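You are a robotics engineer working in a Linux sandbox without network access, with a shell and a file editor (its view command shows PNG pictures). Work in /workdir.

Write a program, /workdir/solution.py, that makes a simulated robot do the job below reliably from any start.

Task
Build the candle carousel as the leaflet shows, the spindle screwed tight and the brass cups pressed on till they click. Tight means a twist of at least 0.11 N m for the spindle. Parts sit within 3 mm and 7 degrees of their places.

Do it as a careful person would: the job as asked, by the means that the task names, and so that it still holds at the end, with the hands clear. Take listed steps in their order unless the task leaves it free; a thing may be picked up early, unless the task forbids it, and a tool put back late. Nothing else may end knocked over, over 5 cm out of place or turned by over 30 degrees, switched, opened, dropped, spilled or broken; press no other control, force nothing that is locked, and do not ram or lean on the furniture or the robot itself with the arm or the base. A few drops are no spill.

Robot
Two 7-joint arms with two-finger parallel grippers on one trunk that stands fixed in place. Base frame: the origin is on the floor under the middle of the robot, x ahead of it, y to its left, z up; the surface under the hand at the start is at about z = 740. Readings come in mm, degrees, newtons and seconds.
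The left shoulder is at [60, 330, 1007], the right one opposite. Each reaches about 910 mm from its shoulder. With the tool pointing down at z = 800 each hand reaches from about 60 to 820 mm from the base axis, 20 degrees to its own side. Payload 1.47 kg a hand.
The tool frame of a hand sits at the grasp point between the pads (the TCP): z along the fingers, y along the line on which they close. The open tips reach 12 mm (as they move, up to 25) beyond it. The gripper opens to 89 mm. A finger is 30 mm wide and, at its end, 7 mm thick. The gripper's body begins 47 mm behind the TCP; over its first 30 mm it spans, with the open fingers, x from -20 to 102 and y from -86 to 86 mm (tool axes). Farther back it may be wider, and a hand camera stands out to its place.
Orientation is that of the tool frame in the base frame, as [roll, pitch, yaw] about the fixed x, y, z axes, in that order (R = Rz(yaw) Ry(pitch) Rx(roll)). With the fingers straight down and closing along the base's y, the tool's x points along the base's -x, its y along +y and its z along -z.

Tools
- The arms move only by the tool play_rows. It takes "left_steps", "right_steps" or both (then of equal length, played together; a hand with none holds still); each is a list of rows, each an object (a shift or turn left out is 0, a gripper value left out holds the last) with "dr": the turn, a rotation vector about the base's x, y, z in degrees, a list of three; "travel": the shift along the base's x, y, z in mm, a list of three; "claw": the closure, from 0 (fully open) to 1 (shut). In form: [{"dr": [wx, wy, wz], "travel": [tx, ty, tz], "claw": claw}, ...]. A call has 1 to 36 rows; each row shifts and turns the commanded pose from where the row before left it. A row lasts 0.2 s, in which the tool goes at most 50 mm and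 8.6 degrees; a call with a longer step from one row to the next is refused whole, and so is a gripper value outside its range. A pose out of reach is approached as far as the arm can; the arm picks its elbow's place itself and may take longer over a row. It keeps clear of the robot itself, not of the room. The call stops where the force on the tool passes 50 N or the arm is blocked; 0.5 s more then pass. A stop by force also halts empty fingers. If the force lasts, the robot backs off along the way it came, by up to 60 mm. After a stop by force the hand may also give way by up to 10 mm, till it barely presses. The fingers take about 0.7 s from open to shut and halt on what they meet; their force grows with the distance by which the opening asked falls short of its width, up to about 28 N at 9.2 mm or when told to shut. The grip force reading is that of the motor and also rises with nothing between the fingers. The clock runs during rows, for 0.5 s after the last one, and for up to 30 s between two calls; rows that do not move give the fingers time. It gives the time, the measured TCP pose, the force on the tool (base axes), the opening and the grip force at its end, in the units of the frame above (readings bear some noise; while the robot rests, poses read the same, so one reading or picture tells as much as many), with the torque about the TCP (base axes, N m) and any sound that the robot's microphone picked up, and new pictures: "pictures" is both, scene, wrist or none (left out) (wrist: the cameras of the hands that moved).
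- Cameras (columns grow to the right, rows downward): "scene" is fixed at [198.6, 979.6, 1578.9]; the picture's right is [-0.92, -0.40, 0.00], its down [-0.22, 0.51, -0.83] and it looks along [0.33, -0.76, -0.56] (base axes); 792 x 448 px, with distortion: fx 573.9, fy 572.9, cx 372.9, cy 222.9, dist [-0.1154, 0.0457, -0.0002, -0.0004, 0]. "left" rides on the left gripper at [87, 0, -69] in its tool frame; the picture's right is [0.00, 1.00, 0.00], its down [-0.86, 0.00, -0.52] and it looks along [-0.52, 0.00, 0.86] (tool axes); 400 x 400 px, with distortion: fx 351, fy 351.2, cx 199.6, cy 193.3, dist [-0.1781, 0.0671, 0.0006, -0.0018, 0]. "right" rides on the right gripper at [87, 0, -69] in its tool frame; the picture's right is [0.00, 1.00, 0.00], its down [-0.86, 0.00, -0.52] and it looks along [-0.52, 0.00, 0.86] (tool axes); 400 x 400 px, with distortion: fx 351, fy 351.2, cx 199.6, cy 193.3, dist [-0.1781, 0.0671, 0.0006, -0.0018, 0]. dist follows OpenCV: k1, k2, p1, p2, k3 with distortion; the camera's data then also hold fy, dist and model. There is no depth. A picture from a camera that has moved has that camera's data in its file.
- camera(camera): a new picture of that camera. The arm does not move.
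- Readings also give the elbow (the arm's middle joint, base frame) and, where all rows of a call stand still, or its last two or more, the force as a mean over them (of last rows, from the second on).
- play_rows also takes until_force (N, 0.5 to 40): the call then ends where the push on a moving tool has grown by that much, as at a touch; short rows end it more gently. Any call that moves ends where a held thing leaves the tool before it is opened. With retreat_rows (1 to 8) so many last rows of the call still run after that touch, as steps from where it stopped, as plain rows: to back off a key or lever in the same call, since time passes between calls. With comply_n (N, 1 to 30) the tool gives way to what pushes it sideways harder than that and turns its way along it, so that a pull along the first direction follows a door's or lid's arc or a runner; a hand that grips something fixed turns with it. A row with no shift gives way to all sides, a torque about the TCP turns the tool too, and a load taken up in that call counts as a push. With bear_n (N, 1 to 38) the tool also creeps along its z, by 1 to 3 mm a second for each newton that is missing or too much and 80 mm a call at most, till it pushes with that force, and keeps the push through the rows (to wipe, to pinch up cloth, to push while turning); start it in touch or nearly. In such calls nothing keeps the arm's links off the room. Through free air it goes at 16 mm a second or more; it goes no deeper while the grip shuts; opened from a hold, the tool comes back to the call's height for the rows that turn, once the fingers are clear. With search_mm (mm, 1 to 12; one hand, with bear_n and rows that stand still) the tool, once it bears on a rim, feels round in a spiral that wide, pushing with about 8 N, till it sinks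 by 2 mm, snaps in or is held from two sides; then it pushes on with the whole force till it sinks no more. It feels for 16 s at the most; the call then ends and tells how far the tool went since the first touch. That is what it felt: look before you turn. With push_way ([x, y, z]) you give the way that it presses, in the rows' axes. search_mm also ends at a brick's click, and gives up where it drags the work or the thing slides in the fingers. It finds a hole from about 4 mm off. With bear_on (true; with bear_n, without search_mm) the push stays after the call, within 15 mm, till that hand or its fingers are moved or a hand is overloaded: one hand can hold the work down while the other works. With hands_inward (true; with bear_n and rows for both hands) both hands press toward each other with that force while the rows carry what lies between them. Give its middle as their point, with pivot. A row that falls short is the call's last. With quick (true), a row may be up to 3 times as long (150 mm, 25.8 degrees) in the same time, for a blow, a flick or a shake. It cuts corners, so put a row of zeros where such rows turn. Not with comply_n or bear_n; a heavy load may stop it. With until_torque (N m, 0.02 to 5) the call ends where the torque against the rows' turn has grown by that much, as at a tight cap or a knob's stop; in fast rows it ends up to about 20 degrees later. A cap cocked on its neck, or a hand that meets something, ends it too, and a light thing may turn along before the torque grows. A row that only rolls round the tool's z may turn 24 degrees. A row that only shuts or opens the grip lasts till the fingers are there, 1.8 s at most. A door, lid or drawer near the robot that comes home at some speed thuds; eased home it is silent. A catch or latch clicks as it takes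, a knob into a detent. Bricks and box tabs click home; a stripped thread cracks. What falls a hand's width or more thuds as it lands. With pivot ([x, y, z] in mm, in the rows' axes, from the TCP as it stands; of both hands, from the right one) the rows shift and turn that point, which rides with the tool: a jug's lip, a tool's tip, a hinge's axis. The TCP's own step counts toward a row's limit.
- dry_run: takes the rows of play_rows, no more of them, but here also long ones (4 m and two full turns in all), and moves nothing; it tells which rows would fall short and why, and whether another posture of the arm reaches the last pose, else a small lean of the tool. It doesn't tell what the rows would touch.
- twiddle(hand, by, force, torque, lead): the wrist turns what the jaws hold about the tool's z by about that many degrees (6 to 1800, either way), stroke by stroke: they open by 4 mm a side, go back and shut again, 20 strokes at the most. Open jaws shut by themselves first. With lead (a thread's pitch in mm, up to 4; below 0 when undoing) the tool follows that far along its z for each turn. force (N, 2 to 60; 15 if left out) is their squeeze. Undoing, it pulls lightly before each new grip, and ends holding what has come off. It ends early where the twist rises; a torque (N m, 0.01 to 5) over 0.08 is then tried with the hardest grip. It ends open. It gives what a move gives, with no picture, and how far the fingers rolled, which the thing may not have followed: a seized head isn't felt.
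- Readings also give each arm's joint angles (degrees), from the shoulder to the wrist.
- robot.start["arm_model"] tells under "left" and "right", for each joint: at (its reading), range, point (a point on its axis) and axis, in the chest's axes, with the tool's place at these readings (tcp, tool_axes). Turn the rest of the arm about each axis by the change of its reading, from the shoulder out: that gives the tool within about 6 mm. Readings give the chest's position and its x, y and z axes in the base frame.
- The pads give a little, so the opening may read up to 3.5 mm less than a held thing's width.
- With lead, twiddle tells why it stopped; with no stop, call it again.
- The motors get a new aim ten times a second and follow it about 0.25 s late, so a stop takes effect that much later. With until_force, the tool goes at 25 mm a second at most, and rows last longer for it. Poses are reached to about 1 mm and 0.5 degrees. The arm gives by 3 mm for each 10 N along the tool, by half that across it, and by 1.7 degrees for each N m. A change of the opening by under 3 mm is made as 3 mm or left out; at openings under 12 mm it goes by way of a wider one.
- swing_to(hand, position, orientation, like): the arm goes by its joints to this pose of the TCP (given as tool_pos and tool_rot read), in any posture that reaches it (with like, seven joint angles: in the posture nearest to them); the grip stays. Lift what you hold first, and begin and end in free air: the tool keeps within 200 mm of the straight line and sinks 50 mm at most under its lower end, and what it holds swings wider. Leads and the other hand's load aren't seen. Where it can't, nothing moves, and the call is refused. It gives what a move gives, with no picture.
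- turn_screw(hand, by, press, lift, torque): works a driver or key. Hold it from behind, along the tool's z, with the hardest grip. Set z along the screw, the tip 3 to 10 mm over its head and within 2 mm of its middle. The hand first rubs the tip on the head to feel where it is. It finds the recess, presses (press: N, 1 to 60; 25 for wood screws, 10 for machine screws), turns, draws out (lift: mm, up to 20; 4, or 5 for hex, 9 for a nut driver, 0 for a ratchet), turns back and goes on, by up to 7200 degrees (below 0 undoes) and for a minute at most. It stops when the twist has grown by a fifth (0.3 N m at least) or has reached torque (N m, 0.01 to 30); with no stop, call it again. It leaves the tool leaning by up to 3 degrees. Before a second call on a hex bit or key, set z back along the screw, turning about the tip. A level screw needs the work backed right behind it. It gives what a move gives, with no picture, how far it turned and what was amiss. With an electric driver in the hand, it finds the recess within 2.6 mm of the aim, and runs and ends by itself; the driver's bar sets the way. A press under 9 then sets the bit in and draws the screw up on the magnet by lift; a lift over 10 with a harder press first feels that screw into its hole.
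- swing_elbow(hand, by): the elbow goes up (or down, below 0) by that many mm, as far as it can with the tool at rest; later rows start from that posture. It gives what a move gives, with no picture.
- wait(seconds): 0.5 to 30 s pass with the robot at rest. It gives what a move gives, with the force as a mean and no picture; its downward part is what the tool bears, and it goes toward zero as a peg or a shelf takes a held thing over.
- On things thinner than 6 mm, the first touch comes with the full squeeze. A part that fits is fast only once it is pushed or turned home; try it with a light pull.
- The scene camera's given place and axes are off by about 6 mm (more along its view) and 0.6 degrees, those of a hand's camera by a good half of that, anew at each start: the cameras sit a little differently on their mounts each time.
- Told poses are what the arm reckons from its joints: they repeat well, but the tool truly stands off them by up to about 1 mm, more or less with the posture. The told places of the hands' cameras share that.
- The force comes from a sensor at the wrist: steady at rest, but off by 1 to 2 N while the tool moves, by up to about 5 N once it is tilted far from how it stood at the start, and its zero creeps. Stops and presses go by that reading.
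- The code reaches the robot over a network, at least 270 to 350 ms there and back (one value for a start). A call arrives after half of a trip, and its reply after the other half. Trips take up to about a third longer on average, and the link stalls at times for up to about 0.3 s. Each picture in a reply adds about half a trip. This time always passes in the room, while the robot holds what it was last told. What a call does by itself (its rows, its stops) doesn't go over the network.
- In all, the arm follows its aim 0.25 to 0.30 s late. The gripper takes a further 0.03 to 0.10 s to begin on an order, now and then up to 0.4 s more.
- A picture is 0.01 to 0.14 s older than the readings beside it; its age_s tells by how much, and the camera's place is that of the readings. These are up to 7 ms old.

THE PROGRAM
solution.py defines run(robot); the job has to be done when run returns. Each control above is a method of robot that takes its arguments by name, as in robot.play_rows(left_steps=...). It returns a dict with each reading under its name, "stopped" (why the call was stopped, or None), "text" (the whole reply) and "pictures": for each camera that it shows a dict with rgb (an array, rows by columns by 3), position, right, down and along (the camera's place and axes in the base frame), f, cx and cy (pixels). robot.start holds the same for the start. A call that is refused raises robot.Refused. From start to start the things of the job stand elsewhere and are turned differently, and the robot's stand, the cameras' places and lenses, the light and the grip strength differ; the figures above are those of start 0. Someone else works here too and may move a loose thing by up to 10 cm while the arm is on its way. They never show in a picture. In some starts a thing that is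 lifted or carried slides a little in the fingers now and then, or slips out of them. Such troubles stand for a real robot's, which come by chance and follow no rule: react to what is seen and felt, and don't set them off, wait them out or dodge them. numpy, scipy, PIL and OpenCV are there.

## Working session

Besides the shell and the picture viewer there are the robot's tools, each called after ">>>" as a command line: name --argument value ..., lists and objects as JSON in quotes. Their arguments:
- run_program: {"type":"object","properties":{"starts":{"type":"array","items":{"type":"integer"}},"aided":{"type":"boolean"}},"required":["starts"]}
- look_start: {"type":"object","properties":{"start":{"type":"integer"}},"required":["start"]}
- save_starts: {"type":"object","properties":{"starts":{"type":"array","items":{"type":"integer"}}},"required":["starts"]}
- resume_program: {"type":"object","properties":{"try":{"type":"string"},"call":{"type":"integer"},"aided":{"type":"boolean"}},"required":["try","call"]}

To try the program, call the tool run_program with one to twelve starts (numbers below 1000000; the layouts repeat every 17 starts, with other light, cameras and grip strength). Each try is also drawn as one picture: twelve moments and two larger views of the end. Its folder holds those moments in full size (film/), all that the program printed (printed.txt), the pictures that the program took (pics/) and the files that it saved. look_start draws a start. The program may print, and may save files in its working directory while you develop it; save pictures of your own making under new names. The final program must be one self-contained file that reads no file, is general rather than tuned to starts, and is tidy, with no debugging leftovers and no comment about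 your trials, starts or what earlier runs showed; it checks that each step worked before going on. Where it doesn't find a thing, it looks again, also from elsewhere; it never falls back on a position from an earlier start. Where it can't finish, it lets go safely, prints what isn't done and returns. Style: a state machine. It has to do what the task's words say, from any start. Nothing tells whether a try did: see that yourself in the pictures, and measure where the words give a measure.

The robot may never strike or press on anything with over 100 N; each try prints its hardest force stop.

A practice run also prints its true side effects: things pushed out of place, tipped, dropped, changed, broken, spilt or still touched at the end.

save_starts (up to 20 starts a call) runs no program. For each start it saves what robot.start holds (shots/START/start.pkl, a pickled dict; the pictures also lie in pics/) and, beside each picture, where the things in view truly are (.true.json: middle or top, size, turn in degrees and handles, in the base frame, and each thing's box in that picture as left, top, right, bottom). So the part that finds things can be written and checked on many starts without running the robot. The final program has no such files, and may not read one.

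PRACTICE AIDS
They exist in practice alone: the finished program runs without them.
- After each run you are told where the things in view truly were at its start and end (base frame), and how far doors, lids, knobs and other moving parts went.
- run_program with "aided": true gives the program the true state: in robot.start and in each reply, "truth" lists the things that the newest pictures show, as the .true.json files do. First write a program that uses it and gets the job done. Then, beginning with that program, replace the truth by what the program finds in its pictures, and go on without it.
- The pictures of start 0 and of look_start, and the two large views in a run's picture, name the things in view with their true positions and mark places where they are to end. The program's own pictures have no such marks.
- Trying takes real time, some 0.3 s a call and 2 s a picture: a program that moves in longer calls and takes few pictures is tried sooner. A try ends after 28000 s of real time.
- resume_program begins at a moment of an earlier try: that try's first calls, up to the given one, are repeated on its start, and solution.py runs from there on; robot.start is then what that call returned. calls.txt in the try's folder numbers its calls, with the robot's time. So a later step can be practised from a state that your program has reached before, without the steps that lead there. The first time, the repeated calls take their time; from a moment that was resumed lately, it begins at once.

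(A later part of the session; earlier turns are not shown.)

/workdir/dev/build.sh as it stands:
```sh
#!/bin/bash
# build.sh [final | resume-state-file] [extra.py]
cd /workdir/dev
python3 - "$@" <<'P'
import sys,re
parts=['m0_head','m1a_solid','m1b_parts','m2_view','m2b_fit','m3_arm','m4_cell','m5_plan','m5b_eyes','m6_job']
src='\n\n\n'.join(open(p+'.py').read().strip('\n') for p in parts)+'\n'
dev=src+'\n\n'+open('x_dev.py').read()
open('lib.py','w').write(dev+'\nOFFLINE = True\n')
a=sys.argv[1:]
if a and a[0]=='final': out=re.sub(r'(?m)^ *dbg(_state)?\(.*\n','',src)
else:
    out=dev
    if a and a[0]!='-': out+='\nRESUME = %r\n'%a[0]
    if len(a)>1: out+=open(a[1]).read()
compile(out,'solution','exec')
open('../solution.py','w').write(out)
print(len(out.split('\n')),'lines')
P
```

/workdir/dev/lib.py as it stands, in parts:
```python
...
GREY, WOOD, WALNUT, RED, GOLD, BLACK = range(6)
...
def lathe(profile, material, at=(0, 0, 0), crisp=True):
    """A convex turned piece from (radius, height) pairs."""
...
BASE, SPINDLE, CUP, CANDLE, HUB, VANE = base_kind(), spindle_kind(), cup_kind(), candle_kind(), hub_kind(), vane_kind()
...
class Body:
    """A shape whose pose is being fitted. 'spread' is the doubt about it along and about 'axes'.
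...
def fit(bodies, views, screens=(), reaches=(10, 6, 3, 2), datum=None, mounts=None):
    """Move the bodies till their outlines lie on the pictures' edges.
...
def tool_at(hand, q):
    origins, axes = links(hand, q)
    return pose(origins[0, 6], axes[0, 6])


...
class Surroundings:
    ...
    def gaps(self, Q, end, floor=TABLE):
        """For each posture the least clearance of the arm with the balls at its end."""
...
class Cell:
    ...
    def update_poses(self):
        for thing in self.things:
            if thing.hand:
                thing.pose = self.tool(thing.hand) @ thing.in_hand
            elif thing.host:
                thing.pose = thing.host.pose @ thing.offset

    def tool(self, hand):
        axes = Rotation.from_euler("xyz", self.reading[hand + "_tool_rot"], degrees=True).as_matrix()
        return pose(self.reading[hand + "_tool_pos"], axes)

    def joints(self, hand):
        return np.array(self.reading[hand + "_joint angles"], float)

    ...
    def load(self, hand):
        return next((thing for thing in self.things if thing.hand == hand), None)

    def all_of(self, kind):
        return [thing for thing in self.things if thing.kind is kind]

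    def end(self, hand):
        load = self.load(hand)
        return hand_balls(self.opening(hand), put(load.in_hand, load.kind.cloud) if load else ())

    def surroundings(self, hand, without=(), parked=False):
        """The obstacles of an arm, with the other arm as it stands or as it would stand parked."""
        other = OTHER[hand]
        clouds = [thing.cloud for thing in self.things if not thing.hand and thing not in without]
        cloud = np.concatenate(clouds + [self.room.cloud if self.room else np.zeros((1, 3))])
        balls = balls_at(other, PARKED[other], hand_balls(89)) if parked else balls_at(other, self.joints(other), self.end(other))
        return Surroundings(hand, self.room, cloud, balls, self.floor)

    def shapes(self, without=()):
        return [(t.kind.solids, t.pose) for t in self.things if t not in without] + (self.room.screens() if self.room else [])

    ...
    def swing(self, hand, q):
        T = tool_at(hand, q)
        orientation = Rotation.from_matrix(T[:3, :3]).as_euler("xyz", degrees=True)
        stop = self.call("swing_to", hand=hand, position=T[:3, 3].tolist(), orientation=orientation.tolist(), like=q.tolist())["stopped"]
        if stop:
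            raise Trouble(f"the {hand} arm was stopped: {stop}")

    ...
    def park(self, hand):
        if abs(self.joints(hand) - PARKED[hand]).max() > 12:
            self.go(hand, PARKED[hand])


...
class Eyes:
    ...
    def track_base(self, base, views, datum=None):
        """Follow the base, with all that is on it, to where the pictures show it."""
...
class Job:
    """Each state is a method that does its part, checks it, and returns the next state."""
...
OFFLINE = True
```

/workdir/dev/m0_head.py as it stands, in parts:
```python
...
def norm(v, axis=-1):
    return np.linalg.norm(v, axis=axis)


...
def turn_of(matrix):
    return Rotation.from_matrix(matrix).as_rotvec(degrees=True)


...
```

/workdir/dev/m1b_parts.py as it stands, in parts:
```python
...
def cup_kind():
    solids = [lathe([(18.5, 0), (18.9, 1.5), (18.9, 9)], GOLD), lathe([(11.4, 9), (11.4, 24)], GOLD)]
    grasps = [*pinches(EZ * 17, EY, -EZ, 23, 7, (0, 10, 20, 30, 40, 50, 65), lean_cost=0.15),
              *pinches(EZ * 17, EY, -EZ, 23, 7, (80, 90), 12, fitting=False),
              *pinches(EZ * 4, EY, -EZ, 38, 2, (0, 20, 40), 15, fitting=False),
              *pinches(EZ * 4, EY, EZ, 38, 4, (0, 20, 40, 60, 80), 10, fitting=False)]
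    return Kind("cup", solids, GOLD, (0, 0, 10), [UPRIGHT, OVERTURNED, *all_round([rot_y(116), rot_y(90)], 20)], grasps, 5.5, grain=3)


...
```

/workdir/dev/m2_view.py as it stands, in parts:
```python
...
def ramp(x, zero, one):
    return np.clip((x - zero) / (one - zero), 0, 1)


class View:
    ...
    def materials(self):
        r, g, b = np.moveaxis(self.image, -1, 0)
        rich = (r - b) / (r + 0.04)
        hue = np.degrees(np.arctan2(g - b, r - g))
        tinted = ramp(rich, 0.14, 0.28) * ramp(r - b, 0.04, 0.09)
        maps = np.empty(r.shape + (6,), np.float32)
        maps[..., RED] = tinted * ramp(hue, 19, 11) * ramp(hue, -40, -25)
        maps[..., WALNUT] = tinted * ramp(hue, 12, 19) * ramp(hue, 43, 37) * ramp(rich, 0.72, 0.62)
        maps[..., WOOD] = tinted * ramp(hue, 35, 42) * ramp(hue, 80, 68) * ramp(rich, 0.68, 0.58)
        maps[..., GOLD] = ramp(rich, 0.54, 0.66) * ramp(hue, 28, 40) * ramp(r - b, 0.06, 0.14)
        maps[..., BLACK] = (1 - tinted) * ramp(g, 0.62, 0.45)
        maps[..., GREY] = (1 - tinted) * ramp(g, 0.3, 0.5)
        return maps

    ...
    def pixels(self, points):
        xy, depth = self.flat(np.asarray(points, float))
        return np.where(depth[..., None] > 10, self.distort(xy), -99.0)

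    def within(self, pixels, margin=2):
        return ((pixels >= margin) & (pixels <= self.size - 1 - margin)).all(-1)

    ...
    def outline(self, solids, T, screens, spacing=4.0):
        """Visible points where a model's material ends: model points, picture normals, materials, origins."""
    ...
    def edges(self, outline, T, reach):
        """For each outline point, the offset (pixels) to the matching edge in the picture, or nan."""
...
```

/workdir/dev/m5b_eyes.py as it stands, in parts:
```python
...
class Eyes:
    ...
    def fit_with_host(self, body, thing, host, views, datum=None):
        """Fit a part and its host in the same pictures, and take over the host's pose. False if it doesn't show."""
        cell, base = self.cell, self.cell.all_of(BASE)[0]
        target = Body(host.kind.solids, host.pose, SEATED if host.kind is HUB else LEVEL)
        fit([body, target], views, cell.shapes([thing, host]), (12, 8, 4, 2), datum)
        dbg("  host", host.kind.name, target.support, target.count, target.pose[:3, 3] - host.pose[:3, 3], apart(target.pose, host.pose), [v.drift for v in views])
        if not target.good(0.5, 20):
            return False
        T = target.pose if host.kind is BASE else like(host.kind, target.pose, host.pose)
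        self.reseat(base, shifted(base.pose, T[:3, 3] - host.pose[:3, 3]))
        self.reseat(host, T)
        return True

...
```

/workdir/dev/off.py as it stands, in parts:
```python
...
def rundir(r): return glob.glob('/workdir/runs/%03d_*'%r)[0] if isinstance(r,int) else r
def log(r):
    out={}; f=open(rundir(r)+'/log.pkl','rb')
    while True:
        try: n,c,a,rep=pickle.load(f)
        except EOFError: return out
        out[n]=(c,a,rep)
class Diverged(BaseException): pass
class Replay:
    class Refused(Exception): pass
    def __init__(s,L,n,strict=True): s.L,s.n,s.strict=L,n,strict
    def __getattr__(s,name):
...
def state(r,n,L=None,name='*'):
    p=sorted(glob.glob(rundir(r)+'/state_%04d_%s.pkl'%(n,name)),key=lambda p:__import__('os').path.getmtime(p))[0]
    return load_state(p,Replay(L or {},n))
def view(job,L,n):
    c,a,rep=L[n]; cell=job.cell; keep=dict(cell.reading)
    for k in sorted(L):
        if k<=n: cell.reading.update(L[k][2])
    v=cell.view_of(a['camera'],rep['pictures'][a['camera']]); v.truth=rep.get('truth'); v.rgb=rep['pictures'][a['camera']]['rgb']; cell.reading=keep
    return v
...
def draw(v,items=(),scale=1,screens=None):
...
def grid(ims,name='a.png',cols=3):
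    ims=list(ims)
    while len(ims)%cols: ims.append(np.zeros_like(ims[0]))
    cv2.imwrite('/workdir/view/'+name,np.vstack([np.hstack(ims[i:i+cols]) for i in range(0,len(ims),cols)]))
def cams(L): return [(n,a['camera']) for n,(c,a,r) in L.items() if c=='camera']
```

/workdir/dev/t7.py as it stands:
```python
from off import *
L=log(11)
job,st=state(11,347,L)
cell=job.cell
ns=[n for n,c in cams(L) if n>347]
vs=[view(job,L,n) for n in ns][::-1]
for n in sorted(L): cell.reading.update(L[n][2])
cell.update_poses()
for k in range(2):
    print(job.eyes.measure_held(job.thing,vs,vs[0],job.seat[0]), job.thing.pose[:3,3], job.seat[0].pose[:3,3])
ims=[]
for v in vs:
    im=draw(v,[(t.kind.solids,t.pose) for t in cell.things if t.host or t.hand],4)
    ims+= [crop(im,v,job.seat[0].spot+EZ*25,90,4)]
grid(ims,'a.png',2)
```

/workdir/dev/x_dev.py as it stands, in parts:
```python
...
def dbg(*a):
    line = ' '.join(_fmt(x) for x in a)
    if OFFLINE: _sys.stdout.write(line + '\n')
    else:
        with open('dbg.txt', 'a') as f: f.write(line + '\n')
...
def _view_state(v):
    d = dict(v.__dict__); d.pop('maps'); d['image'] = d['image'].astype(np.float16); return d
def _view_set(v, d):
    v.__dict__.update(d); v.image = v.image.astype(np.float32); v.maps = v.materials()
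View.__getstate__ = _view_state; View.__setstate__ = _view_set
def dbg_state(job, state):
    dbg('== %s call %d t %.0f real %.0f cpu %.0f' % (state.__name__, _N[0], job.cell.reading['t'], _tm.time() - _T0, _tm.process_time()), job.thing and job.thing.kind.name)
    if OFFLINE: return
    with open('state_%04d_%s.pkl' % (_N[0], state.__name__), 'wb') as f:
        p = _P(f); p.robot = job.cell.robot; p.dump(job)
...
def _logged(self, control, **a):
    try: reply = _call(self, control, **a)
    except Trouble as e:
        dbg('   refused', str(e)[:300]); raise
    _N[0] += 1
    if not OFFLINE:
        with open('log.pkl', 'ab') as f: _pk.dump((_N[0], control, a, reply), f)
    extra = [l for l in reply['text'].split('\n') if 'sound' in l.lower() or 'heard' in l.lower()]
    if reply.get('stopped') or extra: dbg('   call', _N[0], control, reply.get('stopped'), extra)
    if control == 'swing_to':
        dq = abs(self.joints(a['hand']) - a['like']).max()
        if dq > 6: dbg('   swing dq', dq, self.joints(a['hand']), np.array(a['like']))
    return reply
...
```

View /workdir/view/a.png

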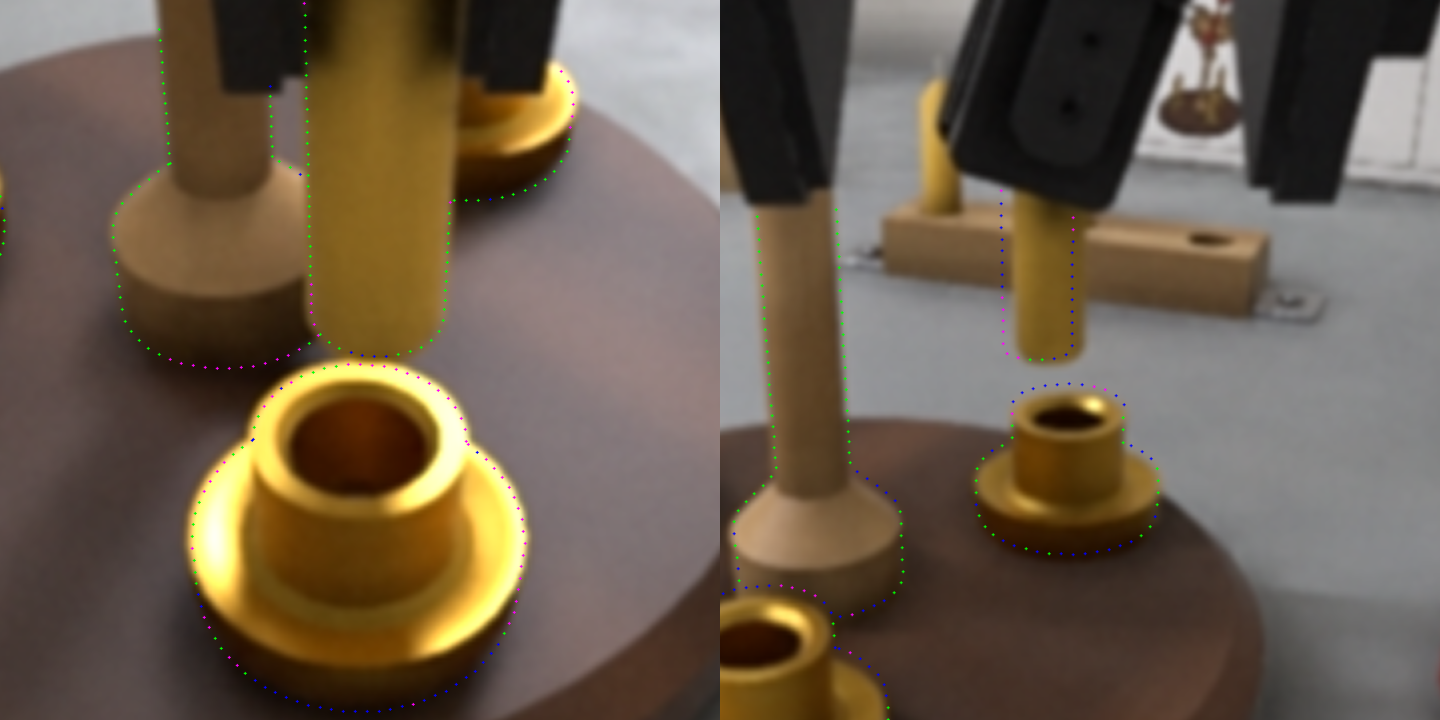

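```bash
cd /workdir/dev; python3 - <<'P'
s=open('m2_view.py').read()
s=s.replace('''ramp(hue, 28, 40) * ramp(r - b, 0.06, 0.14)
''','''ramp(hue, 28, 40) * ramp(r - b, 0.06, 0.14)
        maps[..., GOLD] = np.maximum(maps[..., GOLD], tinted * ramp(hue, 66, 74) * ramp(hue, 125, 110) * ramp(g, 1.0, 1.3))
''')
open('m2_view.py','w').write(s)
P
./build.sh; cat > t8.py <<'P'
from off import *
from scipy.optimize import least_squares
L=log(11)
data=[]
for st_n,name,ns in ((223,'choose',(222,223)),(278,'choose',(277,278)),(326,'choose',(325,326)),(347,'aim',(352,353)),(230,'pick',(228,230,234)),(283,'pick',(281,283,287))):
    job,st=state(11,st_n,L,name); cell=job.cell
    for n in ns:
        v=view(job,L,n)
        if name!='pick': job.eyes.track_base(job.base,[v],v)
        for t in cell.all_of(CUP):
            if (t.host or t is job.thing) and v.within(v.pixels(t.spot),20):
                sc=cell.shapes([t])
                b=Body(CUP.solids,t.pose,(3,3,1,.15,.15,.1)); fit([b],[v],sc,datum=v)
                print(n,round(b.support,2),b.count,round(norm(v.eye-t.spot)))
                if b.count>15: data.append((v,b.pose,sc))
def solids(p):
    rf,cb,zb,hf,ct,rt,h,c=p
    return [lathe([(rf-cb,0),(rf,zb),(rf,hf-ct),(rf-ct,hf)],GOLD),lathe([(rt,hf),(rt,h-c),(rt-c,h)],GOLD)]
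def resid(p,detail=False):
    S=solids(p); out=[]
    for v,T,sc in data:
        o=v.outline(S,T,v.screens+sc,2.5)
        e=v.edges(o,T,3); ok=np.isfinite(e); o=o[ok]; e=e[ok]
        A=o[:,3:5]; w=np.ones(len(e))
        for _ in range(4):
            x=np.linalg.lstsq(A*w[:,None],e*w,rcond=None)[0]; r=e-A@x; w=1/np.sqrt(1+(r/.7)**2)
        out.append(r)
    r=np.concatenate(out); return np.mean(np.log1p((r/.6)**2))
from scipy.optimize import minimize
p=np.array([18.9,.4,1.5,9,.05,11.4,24,.05]); print(resid(p))
for step in (.6,.3,.15):
  for it in range(2):
    for k in (0,1,2,3,4,5,7):
        c=[]
        for d in (-step,0,step):
            q=p.copy(); q[k]+=d; c.append(resid(q) if q[k]>0.01 else 9)
        p[k]+=step*(np.argmin(c)-1)
    print(p.round(2),min(c))
P
time python3 t8.py
```

```text
2243 lines
222 0.8 33 171
223 0.44 11 281
277 0.88 29 229
277 0.83 39 169
278 0.48 16 219
278 0.74 17 288
325 0.54 13 287
325 0.75 24 243
325 0.35 7 330
326 0.86 37 170
326 0.62 10 239
326 0.82 9 245
352 0.86 32 222
352 0.79 19 289
352 0.85 22 303
353 0.59 22 220
353 0.77 41 162
353 0.5 3 235
228 0.91 42 229
230 0.78 36 231
234 0.77 48 171
281 0.85 39 230
283 0.89 41 228
287 0.73 46 172
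287 0.64 9 488
0.495058503932702
[18.9   1.    1.5   9.    0.05 11.4  24.    0.05] 0.4761902687097277
[18.9   1.    1.5   9.    0.05 11.4  24.    0.05] 0.4761902687097277
[18.9   0.7   1.5   9.    0.05 11.4  24.    0.05] 0.46598946726421764
[18.9   0.7   1.5   9.    0.05 11.4  24.    0.05] 0.46598946726421764
[18.9   0.7   1.35  9.15  0.05 11.4  24.    0.05] 0.4625410957109763
[18.9   0.85  1.5   9.15  0.05 11.4  24.    0.05] 0.4406524269872578
real	0m13.336s
user	0m13.513s
sys	0m0.150s
```

```bash
cd /workdir/dev; sed -i 's/lathe(\[(18.5, 0), (18.9, 1.5), (18.9, 9)\], GOLD)/lathe([(18, 0), (18.9, 1.5), (18.9, 9)], GOLD)/' m1b_parts.py; sed -i 's/if not target.good(0.5, 20):/if not target.good(0.4, 20):/' m5b_eyes.py; ./build.sh /workdir/runs/011_start0/state_0347_aim.pkl; python3 t7.py
```

```text
2245 lines
  held candle 0.78 70 0.57 [0.46 0.29 0.82] (0.98 1.00)
  host cup 0.81 66 [-0.77 1.04 -0.76] (1.50 0.76) ([0.00 -0.00 -0.00] [-0.10 1.31 0.16])
True [405.66589049 177.43426312 798.34012925] [406.46053451 173.288098   760.78119158]
  held candle 0.80 74 0.61 [-0.99 -0.11 1.75] (2.02 0.88)
  host cup 0.81 65 [-0.77 1.06 -0.71] (1.49 0.59) ([0.00 -0.00 -0.00] [-0.11 1.28 0.16])
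True [405.71550894 177.37413519 798.28816331] [406.44935392 173.29903302 760.83419344]
```

View /workdir/view/a.png

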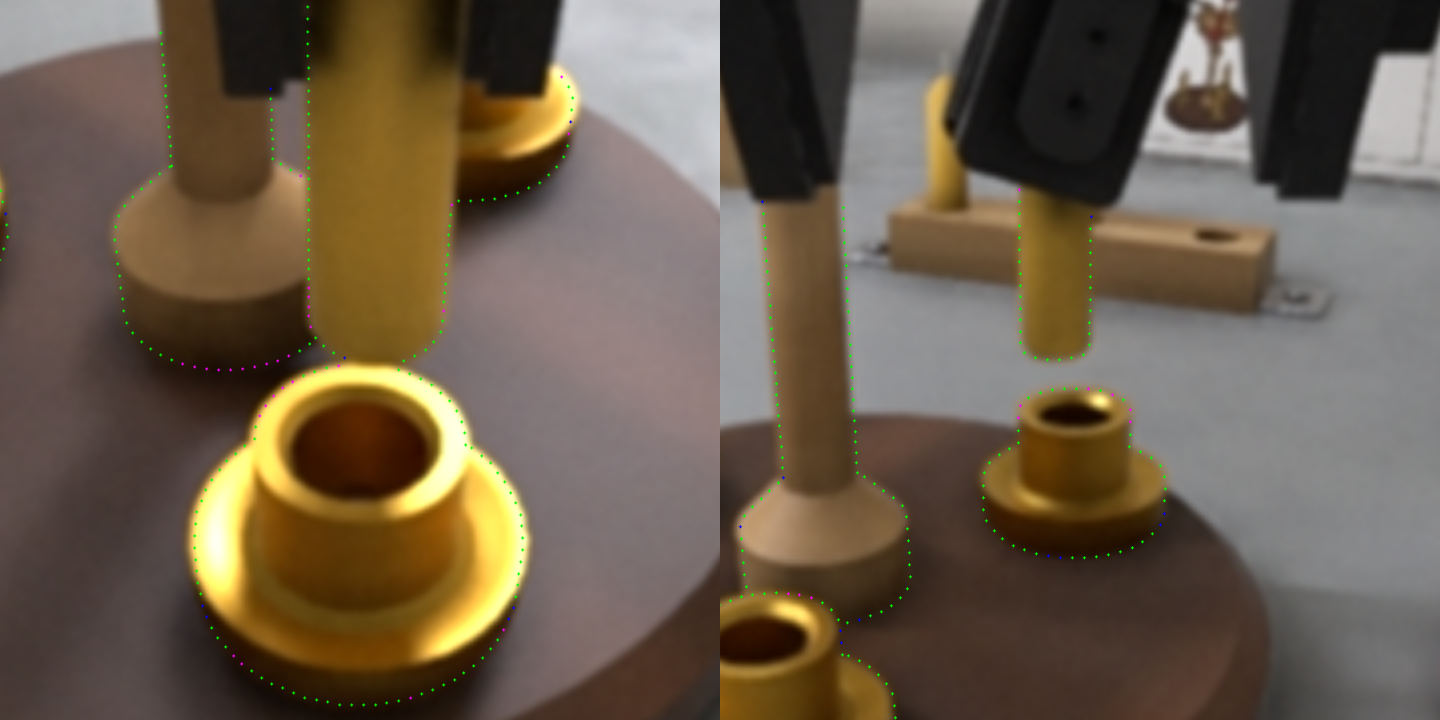

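>>> resume_program --try "011_start0" --call 347 --aided true

```text
start 0: the program ran to its end; ended at 1236 s after 248 calls; force stops 0; side effects: none; picture: runs/012_start0/film.png
truly, at the start (base frame, mm): carousel base middle [587.0, 17.0, 756.0], turned -89.0 degrees; beeswax candle middle [610.0, 295.0, 777.0], turned -90.0 degrees; beeswax candle middle [610.0, 245.0, 777.0], turned -90.0 degrees; beeswax candle middle [610.0, 195.0, 777.0], turned -90.0 degrees; rotor hub middle [476.0, -269.0, 772.0], turned -162.0 degrees; rotor vane middle [412.0, 49.0, 750.0], turned 97.0 degrees; rotor vane middle [418.0, -67.0, 750.0], turned 106.0 degrees; rotor vane middle [591.0, -140.0, 750.0], turned -179.0 degrees; rotor vane middle [576.0, -381.0, 750.0], turned 108.0 degrees; rotor vane middle [783.0, -262.0, 763.0], turned -164.0 degrees; rotor vane middle [698.0, -320.0, 767.0], turned -180.0 degrees; candle cup middle [498.0, -165.0, 752.0], turned -30.0 degrees; candle cup middle [659.0, 269.0, 752.0], turned -128.0 degrees; candle cup middle [729.0, 274.0, 752.0], turned 19.0 degrees; spindle middle [704.0, 254.0, 754.0], turned 98.0 degrees; wick pin middle [691.0, 441.0, 823.0], turned -90.0 degrees
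truly, at the end (base frame, mm): carousel base middle [363.0, 209.0, 756.0], turned -10.0 degrees; beeswax candle middle [576.0, 64.0, 747.0], turned -60.0 degrees; beeswax candle middle [373.0, 263.0, 804.0], turned 117.0 degrees; beeswax candle middle [405.0, 174.0, 804.0], turned 29.0 degrees; rotor vane middle [412.0, 49.0, 750.0], turned 97.0 degrees; rotor vane middle [418.0, -67.0, 750.0], turned 106.0 degrees; rotor vane middle [591.0, -140.0, 750.0], turned -179.0 degrees; rotor vane middle [783.0, -262.0, 763.0], turned -164.0 degrees; rotor vane middle [698.0, -320.0, 767.0], turned -180.0 degrees; candle cup middle [311.0, 190.0, 774.0], turned -112.0 degrees; candle cup middle [405.0, 173.0, 774.0], turned -153.0 degrees; candle cup middle [373.0, 263.0, 774.0], turned -73.0 degrees; spindle middle [363.0, 209.0, 857.0], turned 83.0 degrees; spacer middle [500.0, 505.0, 750.0], turned -90.0 degrees; wick pin middle [691.0, 441.0, 823.0], turned -90.0 degrees; thumb nut middle [580.0, 505.0, 748.0], turned 90.0 degrees
bring: swing_to was refused: it found no way there; nothing moved
bring: swing_to was refused: it found no way there; nothing moved
bring: swing_to was refused: it found no way there; nothing moved
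bring: swing_to was refused: it found no way there; nothing moved
bring: swing_to was refused: it found no way there; nothing moved
bring: swing_to was refused: it found no way there; nothing moved
bring: swing_to was refused: it found no way there; nothing moved
bring: swing_to was refused: it found no way there; nothing moved
bring: swing_to was refused: it found no way there; nothing moved
bring: swing_to was refused: it found no way there; nothing moved
bring: swing_to was refused: it found no way there; nothing moved
bring: swing_to was refused: it found no way there; nothing moved
bring: swing_to was refused: it found no way there; nothing moved
bring: swing_to was refused: it found no way there; nothing moved
bring: swing_to was refused: it found no way there; nothing moved
bring: swing_to was refused: it found no way there; nothing moved
bring: swing_to was refused: it found no way there; nothing moved
Not done: 1 candle(s) not mounted, 1 hub(s) not mounted, 6 vane(s) not mounted
```

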